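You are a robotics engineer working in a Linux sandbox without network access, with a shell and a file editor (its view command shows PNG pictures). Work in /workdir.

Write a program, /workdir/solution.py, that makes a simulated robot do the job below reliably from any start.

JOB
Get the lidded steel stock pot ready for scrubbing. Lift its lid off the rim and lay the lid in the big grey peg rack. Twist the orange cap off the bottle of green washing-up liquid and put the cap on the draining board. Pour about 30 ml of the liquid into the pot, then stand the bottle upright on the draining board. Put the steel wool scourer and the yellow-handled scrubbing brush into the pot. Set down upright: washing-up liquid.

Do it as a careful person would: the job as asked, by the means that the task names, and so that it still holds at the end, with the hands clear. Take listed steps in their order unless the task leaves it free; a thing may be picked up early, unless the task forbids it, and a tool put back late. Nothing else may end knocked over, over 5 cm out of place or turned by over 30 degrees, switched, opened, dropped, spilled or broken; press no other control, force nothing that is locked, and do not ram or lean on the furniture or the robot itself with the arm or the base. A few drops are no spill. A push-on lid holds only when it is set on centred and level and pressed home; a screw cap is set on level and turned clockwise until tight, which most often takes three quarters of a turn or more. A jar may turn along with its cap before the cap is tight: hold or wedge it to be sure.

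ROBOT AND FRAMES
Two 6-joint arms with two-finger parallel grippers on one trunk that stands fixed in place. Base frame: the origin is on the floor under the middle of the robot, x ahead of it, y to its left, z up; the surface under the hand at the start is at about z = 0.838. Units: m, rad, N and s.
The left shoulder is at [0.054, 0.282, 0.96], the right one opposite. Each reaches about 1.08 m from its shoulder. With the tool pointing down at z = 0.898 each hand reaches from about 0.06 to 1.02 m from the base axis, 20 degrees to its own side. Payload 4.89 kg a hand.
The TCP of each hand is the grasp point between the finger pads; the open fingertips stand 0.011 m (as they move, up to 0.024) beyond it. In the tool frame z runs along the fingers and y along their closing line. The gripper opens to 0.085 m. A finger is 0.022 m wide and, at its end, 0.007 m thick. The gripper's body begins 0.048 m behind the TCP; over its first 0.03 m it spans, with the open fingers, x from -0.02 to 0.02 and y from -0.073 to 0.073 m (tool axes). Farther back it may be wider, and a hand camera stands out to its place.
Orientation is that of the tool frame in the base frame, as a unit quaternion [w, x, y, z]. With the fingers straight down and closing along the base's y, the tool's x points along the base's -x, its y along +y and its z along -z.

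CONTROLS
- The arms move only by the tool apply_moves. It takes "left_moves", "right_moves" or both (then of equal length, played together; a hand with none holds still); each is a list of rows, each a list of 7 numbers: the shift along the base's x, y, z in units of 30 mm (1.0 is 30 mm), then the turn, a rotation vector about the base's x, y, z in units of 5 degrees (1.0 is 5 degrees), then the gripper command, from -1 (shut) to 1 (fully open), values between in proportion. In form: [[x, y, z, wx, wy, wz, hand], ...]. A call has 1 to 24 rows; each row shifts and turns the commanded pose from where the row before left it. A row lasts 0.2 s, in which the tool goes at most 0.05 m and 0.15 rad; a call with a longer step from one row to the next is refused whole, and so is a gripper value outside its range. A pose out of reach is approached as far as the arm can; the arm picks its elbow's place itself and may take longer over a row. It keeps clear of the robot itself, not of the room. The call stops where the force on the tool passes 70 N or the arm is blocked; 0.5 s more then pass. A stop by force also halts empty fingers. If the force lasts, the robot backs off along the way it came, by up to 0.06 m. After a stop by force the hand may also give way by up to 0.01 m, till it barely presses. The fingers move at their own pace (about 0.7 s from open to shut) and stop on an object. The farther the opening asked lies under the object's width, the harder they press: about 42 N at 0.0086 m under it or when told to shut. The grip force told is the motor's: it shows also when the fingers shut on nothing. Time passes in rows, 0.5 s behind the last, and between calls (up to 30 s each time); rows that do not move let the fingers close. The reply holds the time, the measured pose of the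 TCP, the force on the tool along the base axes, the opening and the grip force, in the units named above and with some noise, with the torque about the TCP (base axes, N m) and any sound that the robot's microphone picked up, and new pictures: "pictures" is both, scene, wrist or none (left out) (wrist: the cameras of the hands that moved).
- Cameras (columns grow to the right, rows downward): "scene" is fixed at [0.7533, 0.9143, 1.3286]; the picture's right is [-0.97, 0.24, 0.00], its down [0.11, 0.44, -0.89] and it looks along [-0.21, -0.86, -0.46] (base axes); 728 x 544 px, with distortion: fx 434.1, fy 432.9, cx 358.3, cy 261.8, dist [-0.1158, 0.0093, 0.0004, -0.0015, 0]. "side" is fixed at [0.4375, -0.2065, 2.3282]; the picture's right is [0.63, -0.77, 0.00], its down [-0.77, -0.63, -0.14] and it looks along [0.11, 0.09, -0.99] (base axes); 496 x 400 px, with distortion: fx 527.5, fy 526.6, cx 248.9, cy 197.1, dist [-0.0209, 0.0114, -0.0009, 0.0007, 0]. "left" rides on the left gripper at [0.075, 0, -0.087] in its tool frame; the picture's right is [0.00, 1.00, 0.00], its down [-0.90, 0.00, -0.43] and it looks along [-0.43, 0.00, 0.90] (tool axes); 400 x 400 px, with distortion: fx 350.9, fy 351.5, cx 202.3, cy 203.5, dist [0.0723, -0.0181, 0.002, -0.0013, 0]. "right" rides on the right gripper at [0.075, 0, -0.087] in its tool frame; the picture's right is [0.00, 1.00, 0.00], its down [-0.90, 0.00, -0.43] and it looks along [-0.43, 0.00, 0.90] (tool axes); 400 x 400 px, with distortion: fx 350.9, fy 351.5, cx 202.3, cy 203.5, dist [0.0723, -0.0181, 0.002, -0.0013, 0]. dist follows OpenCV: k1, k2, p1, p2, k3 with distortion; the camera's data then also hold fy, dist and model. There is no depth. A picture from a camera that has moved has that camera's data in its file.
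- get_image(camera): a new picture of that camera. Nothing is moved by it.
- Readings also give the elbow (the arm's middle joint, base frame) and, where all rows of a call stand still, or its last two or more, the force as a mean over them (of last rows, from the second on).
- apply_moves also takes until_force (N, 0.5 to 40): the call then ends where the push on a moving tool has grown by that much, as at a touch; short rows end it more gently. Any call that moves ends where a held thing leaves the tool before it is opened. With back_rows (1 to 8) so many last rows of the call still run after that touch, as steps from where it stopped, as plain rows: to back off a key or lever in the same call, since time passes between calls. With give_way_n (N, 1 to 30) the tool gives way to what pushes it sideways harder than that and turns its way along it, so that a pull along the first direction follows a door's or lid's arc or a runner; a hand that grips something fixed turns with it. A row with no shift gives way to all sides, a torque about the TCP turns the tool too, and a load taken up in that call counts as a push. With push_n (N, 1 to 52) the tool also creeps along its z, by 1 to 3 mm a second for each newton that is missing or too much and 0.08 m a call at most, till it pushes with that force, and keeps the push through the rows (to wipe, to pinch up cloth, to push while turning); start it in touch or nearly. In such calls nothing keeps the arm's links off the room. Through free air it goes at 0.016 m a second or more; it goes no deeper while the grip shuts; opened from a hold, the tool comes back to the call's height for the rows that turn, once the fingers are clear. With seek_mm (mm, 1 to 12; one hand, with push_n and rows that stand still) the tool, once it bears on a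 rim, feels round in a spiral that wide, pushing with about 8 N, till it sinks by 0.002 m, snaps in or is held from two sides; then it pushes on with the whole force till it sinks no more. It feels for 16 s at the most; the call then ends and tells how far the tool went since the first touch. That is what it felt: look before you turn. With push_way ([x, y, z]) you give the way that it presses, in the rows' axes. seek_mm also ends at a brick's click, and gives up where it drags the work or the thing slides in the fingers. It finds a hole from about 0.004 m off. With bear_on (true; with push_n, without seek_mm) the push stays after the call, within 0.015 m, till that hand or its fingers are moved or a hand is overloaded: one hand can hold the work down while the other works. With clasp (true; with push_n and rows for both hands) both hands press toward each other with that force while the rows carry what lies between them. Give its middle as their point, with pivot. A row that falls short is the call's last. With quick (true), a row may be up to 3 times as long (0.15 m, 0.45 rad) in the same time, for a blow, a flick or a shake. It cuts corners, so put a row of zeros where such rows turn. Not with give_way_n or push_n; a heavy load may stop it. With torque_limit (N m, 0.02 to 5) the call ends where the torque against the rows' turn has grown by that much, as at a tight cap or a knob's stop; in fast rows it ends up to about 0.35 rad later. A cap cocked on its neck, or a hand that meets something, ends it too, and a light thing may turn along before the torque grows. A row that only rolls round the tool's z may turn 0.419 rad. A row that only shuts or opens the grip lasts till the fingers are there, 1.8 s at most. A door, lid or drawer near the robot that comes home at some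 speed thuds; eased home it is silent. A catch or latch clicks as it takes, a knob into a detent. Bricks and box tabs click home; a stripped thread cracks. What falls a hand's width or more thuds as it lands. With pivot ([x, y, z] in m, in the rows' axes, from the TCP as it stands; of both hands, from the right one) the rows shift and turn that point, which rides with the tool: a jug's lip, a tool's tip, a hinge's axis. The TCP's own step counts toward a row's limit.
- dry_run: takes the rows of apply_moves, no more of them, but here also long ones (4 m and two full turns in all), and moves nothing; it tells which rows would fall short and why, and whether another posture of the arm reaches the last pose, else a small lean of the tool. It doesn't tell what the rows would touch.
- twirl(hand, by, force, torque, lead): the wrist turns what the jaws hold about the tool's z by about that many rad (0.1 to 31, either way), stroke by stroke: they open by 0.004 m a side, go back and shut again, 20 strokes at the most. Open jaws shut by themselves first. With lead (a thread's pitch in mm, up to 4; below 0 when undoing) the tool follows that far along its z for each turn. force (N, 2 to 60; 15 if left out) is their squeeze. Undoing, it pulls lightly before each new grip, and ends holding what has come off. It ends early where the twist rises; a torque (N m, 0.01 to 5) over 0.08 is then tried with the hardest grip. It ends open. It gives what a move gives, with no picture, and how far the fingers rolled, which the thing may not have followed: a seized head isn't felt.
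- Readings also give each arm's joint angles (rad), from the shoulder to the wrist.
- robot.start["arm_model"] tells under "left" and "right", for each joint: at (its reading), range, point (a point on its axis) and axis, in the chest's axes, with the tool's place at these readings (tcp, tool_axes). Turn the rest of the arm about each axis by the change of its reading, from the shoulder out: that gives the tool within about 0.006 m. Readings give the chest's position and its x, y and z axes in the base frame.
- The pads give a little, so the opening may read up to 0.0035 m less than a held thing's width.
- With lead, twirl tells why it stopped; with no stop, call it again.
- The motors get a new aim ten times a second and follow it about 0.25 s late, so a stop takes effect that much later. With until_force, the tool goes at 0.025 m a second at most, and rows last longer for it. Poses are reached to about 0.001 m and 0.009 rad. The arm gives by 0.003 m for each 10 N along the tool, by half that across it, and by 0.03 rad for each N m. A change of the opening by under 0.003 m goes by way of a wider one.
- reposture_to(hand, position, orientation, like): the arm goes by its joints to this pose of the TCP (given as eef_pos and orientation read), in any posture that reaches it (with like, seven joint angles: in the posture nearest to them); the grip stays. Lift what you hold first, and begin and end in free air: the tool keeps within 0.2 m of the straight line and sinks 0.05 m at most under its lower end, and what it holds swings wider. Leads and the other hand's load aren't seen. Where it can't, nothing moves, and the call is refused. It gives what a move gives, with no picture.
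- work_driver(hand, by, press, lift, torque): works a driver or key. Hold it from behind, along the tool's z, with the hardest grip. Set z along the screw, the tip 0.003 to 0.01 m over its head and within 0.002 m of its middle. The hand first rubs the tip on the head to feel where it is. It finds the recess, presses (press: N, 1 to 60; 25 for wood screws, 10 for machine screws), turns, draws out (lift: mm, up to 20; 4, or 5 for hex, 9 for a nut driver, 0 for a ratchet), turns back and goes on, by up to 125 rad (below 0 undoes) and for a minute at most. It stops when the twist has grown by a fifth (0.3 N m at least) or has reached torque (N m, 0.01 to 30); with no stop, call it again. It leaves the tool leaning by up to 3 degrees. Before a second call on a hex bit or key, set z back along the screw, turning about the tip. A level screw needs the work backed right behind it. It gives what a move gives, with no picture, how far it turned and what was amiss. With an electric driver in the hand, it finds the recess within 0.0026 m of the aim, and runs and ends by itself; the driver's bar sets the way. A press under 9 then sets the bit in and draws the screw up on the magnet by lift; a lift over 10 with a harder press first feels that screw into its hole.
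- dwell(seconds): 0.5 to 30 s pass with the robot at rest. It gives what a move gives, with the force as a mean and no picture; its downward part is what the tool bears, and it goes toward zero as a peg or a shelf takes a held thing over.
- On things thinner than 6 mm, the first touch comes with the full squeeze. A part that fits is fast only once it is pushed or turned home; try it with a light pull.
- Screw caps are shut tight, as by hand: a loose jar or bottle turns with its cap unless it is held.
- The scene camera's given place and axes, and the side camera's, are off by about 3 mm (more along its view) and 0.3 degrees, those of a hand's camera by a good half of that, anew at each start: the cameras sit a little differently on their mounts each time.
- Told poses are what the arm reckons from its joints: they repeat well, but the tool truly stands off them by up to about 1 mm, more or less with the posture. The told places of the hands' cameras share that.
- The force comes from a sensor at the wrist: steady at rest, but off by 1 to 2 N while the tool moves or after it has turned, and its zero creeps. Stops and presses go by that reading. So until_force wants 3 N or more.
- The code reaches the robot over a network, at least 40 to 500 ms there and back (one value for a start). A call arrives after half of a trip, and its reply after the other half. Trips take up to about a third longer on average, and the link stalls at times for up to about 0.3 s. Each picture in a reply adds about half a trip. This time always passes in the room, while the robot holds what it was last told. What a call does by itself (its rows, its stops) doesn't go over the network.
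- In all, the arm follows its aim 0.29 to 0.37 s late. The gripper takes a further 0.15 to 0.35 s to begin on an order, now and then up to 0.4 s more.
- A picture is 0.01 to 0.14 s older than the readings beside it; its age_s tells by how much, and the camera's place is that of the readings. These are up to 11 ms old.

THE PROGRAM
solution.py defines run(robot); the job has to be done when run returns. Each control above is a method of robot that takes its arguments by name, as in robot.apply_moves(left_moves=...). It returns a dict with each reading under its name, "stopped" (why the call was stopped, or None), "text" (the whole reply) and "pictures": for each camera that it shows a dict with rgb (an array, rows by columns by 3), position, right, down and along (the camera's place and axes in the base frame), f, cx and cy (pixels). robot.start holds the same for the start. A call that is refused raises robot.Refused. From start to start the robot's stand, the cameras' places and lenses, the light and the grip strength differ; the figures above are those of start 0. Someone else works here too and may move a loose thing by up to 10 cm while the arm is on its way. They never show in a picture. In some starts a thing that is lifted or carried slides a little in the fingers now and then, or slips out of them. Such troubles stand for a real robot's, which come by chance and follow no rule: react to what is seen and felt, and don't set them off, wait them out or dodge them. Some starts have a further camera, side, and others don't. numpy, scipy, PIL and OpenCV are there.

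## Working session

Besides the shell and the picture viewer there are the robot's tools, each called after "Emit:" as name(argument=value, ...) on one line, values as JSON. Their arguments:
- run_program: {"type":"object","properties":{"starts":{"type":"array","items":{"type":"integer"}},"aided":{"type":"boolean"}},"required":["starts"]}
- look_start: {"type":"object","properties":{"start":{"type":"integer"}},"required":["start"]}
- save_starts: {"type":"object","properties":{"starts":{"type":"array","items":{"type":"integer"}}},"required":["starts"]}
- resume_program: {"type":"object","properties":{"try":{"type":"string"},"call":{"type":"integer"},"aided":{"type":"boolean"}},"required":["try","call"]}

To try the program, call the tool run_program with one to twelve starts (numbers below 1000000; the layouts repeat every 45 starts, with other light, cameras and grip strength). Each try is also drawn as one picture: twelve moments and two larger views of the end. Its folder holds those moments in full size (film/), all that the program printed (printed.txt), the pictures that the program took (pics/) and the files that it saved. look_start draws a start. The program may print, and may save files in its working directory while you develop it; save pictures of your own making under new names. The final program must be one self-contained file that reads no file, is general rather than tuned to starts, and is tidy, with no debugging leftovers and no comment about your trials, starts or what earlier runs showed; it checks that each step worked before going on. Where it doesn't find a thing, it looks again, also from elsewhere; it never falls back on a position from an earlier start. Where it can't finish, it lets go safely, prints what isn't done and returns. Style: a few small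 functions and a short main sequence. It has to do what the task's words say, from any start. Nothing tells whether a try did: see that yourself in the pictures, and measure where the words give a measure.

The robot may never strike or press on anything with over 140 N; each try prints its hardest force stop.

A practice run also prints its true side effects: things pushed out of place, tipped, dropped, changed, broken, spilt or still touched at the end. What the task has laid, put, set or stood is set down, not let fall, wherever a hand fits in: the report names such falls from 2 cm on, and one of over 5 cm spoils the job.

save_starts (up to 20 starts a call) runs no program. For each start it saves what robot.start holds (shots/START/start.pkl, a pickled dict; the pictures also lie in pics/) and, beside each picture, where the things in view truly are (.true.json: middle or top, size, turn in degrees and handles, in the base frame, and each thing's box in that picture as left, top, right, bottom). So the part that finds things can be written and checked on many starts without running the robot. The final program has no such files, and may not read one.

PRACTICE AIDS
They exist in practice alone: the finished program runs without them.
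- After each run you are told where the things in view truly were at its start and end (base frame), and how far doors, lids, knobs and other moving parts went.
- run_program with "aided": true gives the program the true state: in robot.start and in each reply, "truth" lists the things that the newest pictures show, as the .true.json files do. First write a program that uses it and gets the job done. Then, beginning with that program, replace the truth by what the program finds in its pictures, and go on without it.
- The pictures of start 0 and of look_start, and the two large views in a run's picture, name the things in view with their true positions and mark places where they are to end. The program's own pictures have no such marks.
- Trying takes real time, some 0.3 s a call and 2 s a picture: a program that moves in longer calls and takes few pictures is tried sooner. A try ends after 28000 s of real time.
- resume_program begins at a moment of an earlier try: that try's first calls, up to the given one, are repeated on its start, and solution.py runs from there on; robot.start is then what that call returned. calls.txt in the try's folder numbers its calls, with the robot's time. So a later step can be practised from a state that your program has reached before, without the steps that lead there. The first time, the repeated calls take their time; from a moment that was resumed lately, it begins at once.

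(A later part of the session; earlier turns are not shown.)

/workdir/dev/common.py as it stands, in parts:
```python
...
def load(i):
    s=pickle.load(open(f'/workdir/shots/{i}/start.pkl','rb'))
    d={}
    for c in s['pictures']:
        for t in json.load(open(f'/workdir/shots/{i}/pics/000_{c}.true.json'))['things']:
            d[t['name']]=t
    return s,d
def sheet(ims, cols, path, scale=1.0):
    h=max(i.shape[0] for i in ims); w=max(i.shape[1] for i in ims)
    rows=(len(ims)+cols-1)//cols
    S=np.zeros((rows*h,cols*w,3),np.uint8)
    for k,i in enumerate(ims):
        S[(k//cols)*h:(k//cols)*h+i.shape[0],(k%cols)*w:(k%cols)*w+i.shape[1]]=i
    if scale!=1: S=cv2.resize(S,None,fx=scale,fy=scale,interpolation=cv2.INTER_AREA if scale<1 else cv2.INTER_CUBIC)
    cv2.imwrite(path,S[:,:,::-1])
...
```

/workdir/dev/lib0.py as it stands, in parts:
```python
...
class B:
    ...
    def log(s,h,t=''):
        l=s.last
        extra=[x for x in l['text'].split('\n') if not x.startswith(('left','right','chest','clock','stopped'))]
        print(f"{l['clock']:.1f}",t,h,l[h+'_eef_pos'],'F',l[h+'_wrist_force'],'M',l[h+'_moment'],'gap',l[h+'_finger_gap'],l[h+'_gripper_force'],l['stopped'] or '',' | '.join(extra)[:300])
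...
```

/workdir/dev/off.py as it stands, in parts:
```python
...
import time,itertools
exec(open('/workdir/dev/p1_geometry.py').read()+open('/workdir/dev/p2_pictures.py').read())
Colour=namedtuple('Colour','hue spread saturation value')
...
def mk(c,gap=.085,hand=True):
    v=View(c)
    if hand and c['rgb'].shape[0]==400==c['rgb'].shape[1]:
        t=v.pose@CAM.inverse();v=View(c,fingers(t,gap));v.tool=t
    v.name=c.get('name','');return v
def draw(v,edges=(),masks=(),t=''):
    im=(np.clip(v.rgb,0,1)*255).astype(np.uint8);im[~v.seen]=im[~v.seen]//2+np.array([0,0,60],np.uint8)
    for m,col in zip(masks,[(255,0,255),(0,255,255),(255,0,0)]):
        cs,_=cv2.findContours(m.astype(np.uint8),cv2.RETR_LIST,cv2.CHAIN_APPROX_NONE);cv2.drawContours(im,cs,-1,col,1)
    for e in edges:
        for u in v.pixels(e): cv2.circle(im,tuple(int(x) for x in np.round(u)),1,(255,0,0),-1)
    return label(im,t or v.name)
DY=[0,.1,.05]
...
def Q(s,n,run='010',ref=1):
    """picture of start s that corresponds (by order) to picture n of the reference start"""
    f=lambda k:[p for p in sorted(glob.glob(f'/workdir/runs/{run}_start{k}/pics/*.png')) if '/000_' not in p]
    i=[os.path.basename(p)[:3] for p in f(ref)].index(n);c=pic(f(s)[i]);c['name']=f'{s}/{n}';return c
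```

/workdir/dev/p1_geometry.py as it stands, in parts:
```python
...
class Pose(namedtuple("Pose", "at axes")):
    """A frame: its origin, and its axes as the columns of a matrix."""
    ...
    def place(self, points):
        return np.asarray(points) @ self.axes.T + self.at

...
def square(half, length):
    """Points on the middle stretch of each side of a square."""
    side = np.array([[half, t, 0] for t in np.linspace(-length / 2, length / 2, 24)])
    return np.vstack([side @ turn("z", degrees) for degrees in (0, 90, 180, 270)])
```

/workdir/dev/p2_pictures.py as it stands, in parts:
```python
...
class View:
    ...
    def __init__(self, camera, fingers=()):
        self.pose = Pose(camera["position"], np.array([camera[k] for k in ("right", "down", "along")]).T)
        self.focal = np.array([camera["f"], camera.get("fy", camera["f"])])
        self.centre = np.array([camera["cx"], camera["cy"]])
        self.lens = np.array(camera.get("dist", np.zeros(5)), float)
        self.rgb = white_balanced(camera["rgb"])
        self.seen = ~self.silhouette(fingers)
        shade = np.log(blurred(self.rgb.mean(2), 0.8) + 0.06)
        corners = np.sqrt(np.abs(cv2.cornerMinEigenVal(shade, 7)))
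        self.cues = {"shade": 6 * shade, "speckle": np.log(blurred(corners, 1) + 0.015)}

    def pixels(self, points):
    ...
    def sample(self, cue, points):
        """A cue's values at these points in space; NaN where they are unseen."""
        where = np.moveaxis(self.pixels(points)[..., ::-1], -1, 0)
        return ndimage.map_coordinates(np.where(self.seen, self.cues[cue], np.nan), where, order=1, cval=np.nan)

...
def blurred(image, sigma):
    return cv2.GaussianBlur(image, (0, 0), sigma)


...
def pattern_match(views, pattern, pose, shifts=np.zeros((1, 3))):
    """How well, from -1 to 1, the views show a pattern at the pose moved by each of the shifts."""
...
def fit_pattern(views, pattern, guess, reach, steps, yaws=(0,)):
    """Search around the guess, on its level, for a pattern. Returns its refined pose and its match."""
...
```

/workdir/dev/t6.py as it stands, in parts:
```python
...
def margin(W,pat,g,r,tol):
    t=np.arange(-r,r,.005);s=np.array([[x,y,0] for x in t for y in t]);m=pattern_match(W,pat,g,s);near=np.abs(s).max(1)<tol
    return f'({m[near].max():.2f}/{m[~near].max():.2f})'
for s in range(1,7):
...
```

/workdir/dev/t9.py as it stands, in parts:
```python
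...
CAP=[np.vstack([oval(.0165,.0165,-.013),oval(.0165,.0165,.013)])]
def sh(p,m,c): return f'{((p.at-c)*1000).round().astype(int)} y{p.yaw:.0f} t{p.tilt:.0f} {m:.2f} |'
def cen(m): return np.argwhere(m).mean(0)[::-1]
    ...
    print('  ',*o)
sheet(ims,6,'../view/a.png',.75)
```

View /workdir/start0/pics/000_scene.png

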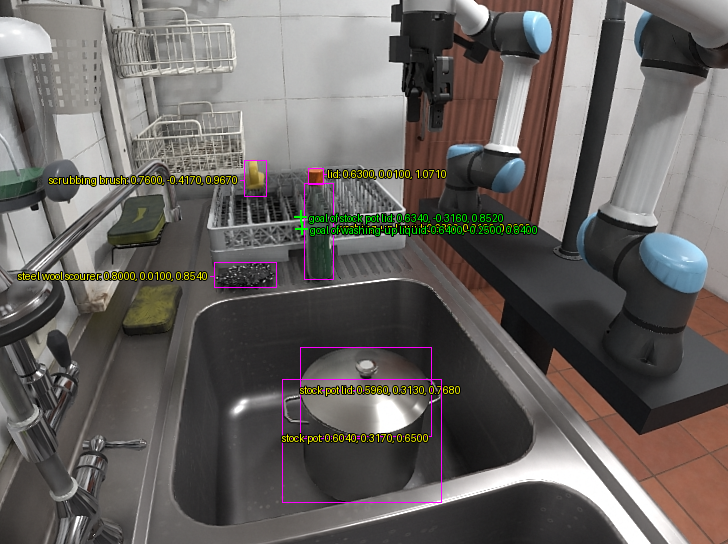

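View /workdir/start0/pics/000_side.png

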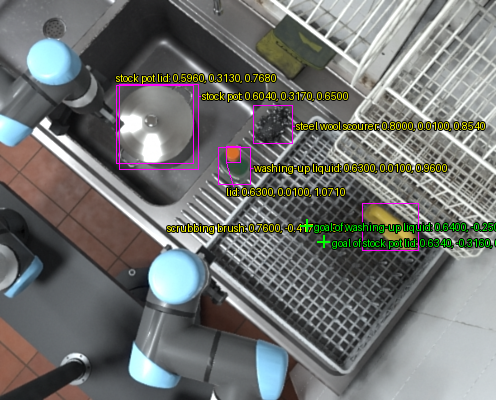

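```bash
cd /workdir/dev; cat > t10.py <<'E'
from off import *
RACK=[('speckle',square(.21,.4),square(.275,.4)),('shade',square(.243,.45),square(.251,.45)),('shade',square(.241,.45),square(.233,.45))]
def sh(p,m,c): return f'{((p.at-c)*1000).round().astype(int)} y{p.yaw:.0f} t{p.tilt:.0f} {m:.2f} |'
def margin(W,pat,g,r,tol):
    t=np.arange(-r,r,.005);s=np.array([[x,y,0] for x in t for y in t]);m=pattern_match(W,pat,g,s);near=np.abs(s).max(1)<tol
    return f'({m[near].max():.2f}/{m[~near].max():.2f})'
ims=[]
for s in range(1,7):
    dy=DY[s%3];D=np.array([0,dy,0])
    st=load(s)[0]
    W=[mk(Q(s,'002')),mk(st['pictures']['right'])]
    t=time.time()
    print(s,' rack',*[sh(*fit_pattern(w,RACK,Pose([.62,-.25,.942]),.2,[.003,.003,0,0,0,1]),D+[.634,-.316,.942])+margin(w,RACK,Pose(D+[.634,-.316,.942]),.2,.011) for w in (W[:1],W)],round(time.time()-t,1))
    v=mk(Q(s,'043'))
    r,g,b=cv2.split(np.log(blurred(v.rgb,1.5)+.03))
    cue=g-r
    if s in (1,3,5,6):
        ims+=[draw(W[0]),draw(v),np.repeat((np.clip(.3+cue*1.5,0,1)*255).astype(np.uint8)[...,None],3,2)]
sheet(ims,6,'../view/a.png',.75)
E
python t10.py
```

```text
1  rack [-1  2  0] y-0 t0 0.68 |(0.69/0.61) [-1  2  0] y-0 t0 0.72 |(0.71/0.58) 2.5
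2  rack [-3  0  0] y0 t0 0.68 |(0.66/0.61) [ 0 -1  0] y0 t0 0.75 |(0.75/0.59) 2.5
3  rack [-2  3  0] y0 t0 0.61 |(0.60/0.53) [-2  3  0] y0 t0 0.67 |(0.63/0.53) 2.4
4  rack [0 1 0] y0 t0 0.68 |(0.67/0.60) [0 0 0] y0 t0 0.65 |(0.65/0.56) 2.7
5  rack [-4  0  0] y0 t0 0.68 |(0.67/0.60) [-1 -2  0] y-0 t0 0.66 |(0.65/0.56) 2.5
6  rack [-4  3  0] y-0 t0 0.60 |(0.58/0.54) [1 3 0] y0 t0 0.71 |(0.69/0.53) 2.3
```

View /workdir/view/a.png

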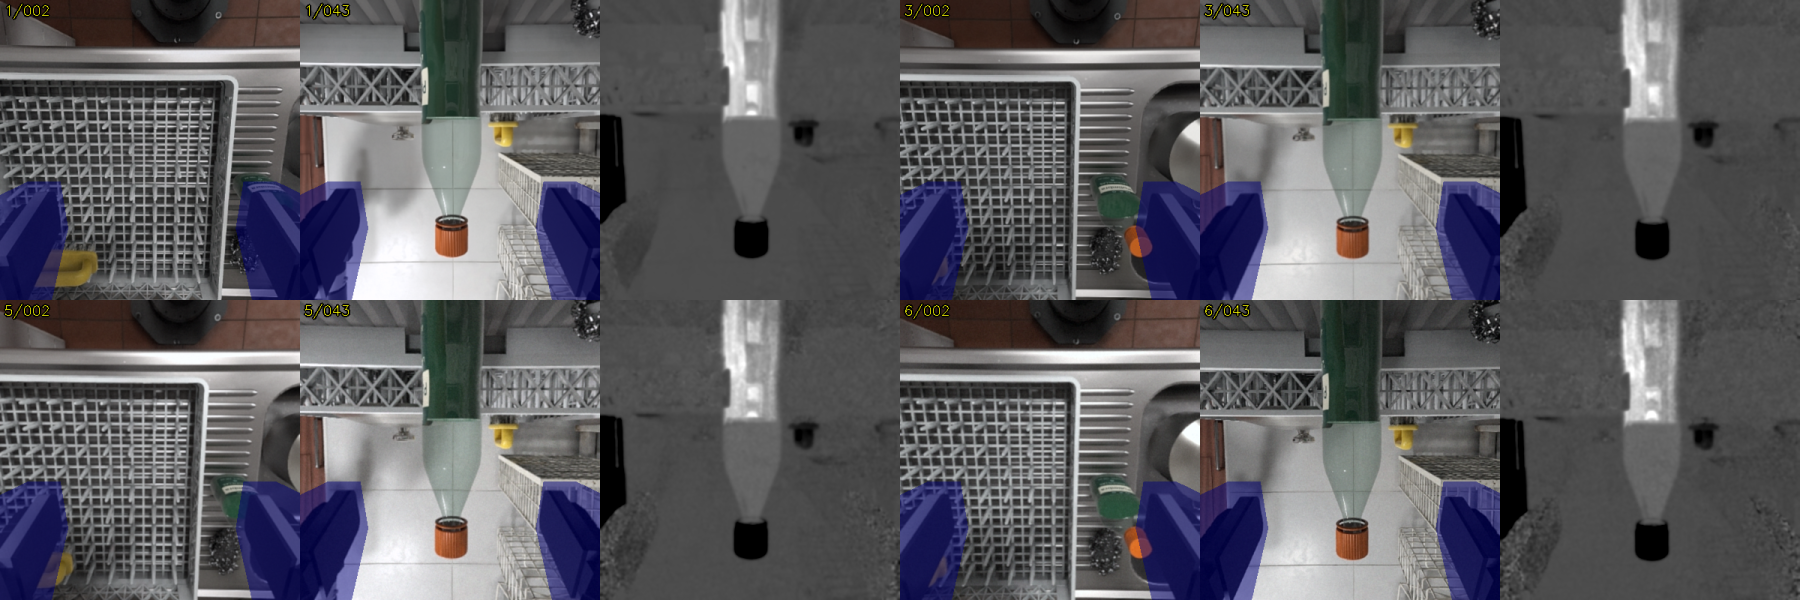

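```bash
cd /workdir/dev; python - <<'E'
s=open('p2_pictures.py').read()
s=s.replace('''        self.cues = {"shade": 6 * shade, "speckle": np.log(blurred(corners, 1) + 0.015)}
''','''        red, green, _ = cv2.split(np.log(blurred(self.rgb, 1.5) + 0.03))
        self.cues = {"shade": 6 * shade, "speckle": np.log(blurred(corners, 1) + 0.015), "green": 15 * (green - red)}
''')
open('p2_pictures.py','w').write(s)
E
cat > t10.py <<'E'
from off import *
def sh(p,m,c): return f'{((p.at-c)*1000).round(1)} {m:.2f} |'
v=mk(Q(3,'043'))
xs=np.arange(-.04,.04,.0005)
for z in np.arange(.86,1.06,.01):
    g=v.sample('green',np.array([[.63+x,.01,z] for x in xs]));g-=np.nanmedian(g[:10]);on=xs[g>np.nanmedian(g[70:90])/2]
    print(round(z,3),on[[0,-1]] if len(on) else None)
def flanks(margin):
    z=np.linspace(.05,.205,32);half=np.interp(z,[.145,.17,.205],[.028,.024,.0125])+margin
    return np.vstack([np.c_[s*half,0*z,z] for s in(-1,1)])
BOT=[('green',flanks(-.002),flanks(.002)),('green',flanks(-.006),flanks(.006))]
def level(v,b):
    zs=np.arange(.05,.14,.0001)
    pts=b.place([[[x,.04,z] for x in np.linspace(-.012,.012,13)] for z in zs])
    prof=np.median(v.sample('shade',pts),1)
    sl=ndimage.gaussian_filter1d(prof,8,order=1);return zs[np.argmax(sl)],sl.max()
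for s in range(1,7):
    dy=DY[s%3];D=np.array([0,dy,0]);o=[]
    for n in('043','045','088','032','092'):
        v=mk(Q(s,n));p,m=fit_pattern([v],BOT,Pose(D+[.6,.03,.84]),[.15,.06],[.003,.005,0,0,0,0]);o.append(sh(p,m,D+[.63,.01,.84]))
        if n in('043','088'): o.append('L%.4f %.2f'%level(v,p))
    print(s,*o)
E
python t10.py
```

```text
0.86 [-0.028   0.0245]
0.87 [-0.0265  0.023 ]
0.88 [-0.027   0.0245]
0.89 [-0.028  0.025]
0.9 [-0.0265  0.0245]
0.91 [-0.0205  0.0235]
0.92 [-0.0195  0.0215]
0.93 [-0.019   0.0195]
0.94 [-0.0215  0.024 ]
0.95 [-0.026  0.024]
0.96 [-0.0275  0.029 ]
0.97 [-0.0285  0.03  ]
0.98 [-0.027  0.029]
0.99 [-0.0275  0.029 ]
1.0 [-0.025  0.026]
1.01 [-0.021   0.0225]
1.02 [-0.0175  0.0195]
1.03 [-0.0135  0.0155]
1.04 [-0.01   0.012]
1.05 [-0.0055  0.0075]
1.06 [-0.04    0.0395]
1 [ -0.5 -12.    0. ] 0.70 | L0.1107 0.22 [-0.4  4.   0. ] 0.73 | [ -0.2 -10.3   0. ] 0.69 | L0.1105 0.22 [-5.1 37.3  0. ] 0.60 | [-180.  -40.    0.] 0.00 |
2 [-2.1 -8.8  0. ] 0.69 | L0.1104 0.20 [-1.6  7.5  0. ] 0.72 | [-0.9 -8.2  0. ] 0.70 | L0.1104 0.21 [-53.4  92.3   0. ] 0.48 | [-180.  -40.    0.] 0.00 |
3 [  0.8 -12.3   0. ] 0.70 | L0.1121 0.17 [0.7 4.2 0. ] 0.71 | [  1.  -13.5   0. ] 0.68 | L0.1127 0.17 [-56.2  81.    0. ] 0.35 | [-180.  -40.    0.] 0.00 |
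4 [ -0.8 -15.2   0. ] 0.69 | L0.1111 0.18 [-1.9 -5.2  0. ] 0.64 | [ -1.  -13.7   0. ] 0.69 | L0.1113 0.21 [-73.8 173.6   0. ] 0.64 | [-180.  -40.    0.] 0.00 |
5 [ -0.6 -14.5   0. ] 0.69 | L0.1113 0.21 [-0.9  0.7  0. ] 0.72 | [ -0.9 -15.7   0. ] 0.69 | L0.1113 0.21 [-59.2 138.8   0. ] 0.60 | [-180.  -40.    0.] 0.00 |
6 [  0.3 -11.7   0. ] 0.71 | L0.1137 0.19 [0.1 4.2 0. ] 0.71 | [  0.9 -11.2   0. ] 0.70 | L0.1138 0.20 [12.7 51.5  0. ] 0.62 | [-180.  -40.    0.] 0.00 |
```

```bash
cd /workdir/dev; cat > t10.py <<'E'
from off import *
def sh(p,m,c): return f'{((p.at-c)*1000).round(1)[:2]} {m:.2f} |'
def flanks(low,high,margin):
    z=np.linspace(low,high,24);half=np.interp(z,[.153,.2],[.028,.011])+margin
    return np.vstack([np.c_[s*half,0*z,z] for s in(-1,1)])
BOT=[('green',flanks(.125,.2,-.0015),flanks(.125,.2,.0015)),('green',flanks(.125,.2,-.005),flanks(.125,.2,.005)),('green',flanks(.03,.1,-.012),flanks(.03,.1,.005))]
for s in range(1,7):
    dy=DY[s%3];D=np.array([0,dy,0]);o=[]
    for n in('043','045','088','032'):
        v=mk(Q(s,n));p,m=fit_pattern([v],BOT,Pose(D+[.6,.03,.84]),[.15,.06],[.003,.005,0,0,0,0]);o.append(sh(p,m,D+[.63,.01,.84]))
    v=mk(Q(s,'043'))
    for x in (.52,.74): o.append('%.2f'%fit_pattern([v],BOT,Pose(D+[x,.03,.84]),[.05,.06],[.003,.005,0,0,0,0])[1])
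    print(s,*o)
for s in range(20):
    v=mk(load(s)[0]['pictures']['scene']);D=np.array([0,DY[s%3],0]);print(s,sh(*fit_pattern([v],BOT,Pose(D+[.6,.03,.84]),[.15,.06],[.003,.005,0,0,0,0]),D+[.63,.01,.84]),end=' ')
E
python t10.py
```

```text
1 [-0.2  1.9] 0.76 | [ 0.  10.8] 0.77 | [-0.3  4.1] 0.76 | [  8.2 -32.4] 0.67 | 0.30 0.10
2 [-1.5  5.1] 0.76 | [-0.8 14. ] 0.77 | [-0.3  5.2] 0.76 | [-49.1  90.3] 0.48 | 0.32 0.11
3 [0.8 2.3] 0.77 | [ 0.8 10.8] 0.77 | [0.9 1.9] 0.76 | [-54.1  80.3] 0.43 | 0.31 0.10
4 [-0.5 -0.2] 0.75 | [-1.   4.3] 0.59 | [-0.9  0.7] 0.76 | [-54.4 137.8] 0.60 | 0.31 0.10
5 [-0.5  0.8] 0.75 | [-1.  9.] 0.77 | [-1.3  1. ] 0.76 | [-37.3  92.2] 0.54 | 0.32 0.11
6 [0.3 4.5] 0.77 | [ 0.  10.6] 0.77 | [0.6 4.4] 0.76 | [ 9.6 35.7] 0.64 | 0.29 0.10
0 [ 8.5 72.6] 0.66 | 1 [-4.6 39.4] 0.63 | 2 [-67.1 105.2] 0.49 | 3 [-53.8  79.3] 0.43 | 4 [-54.3 136.9] 0.61 | 5 [-43.1  96.7] 0.58 | 6 [16.7 75.5] 0.66 | 7 [-62.6  45.3] 0.42 | 8 [ 7.7 42.1] 0.67 | 9 [-65.3 116.8] 0.52 | 10 [-14.9  71.4] 0.62 | 11 [-81.3 159.9] 0.60 | 12 [-42.5  76.7] 0.42 | 13 [-66.8  84.2] 0.37 | 14 [-75.9  94.2] 0.42 | 15 [-3.6 50.3] 0.64 | 16 [-54.6  83.1] 0.44 | 17 [-32.4  79.2] 0.59 | 18 [-52.4 137.8] 0.58 | 19 [-51. 126.] 0.66 | 
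```

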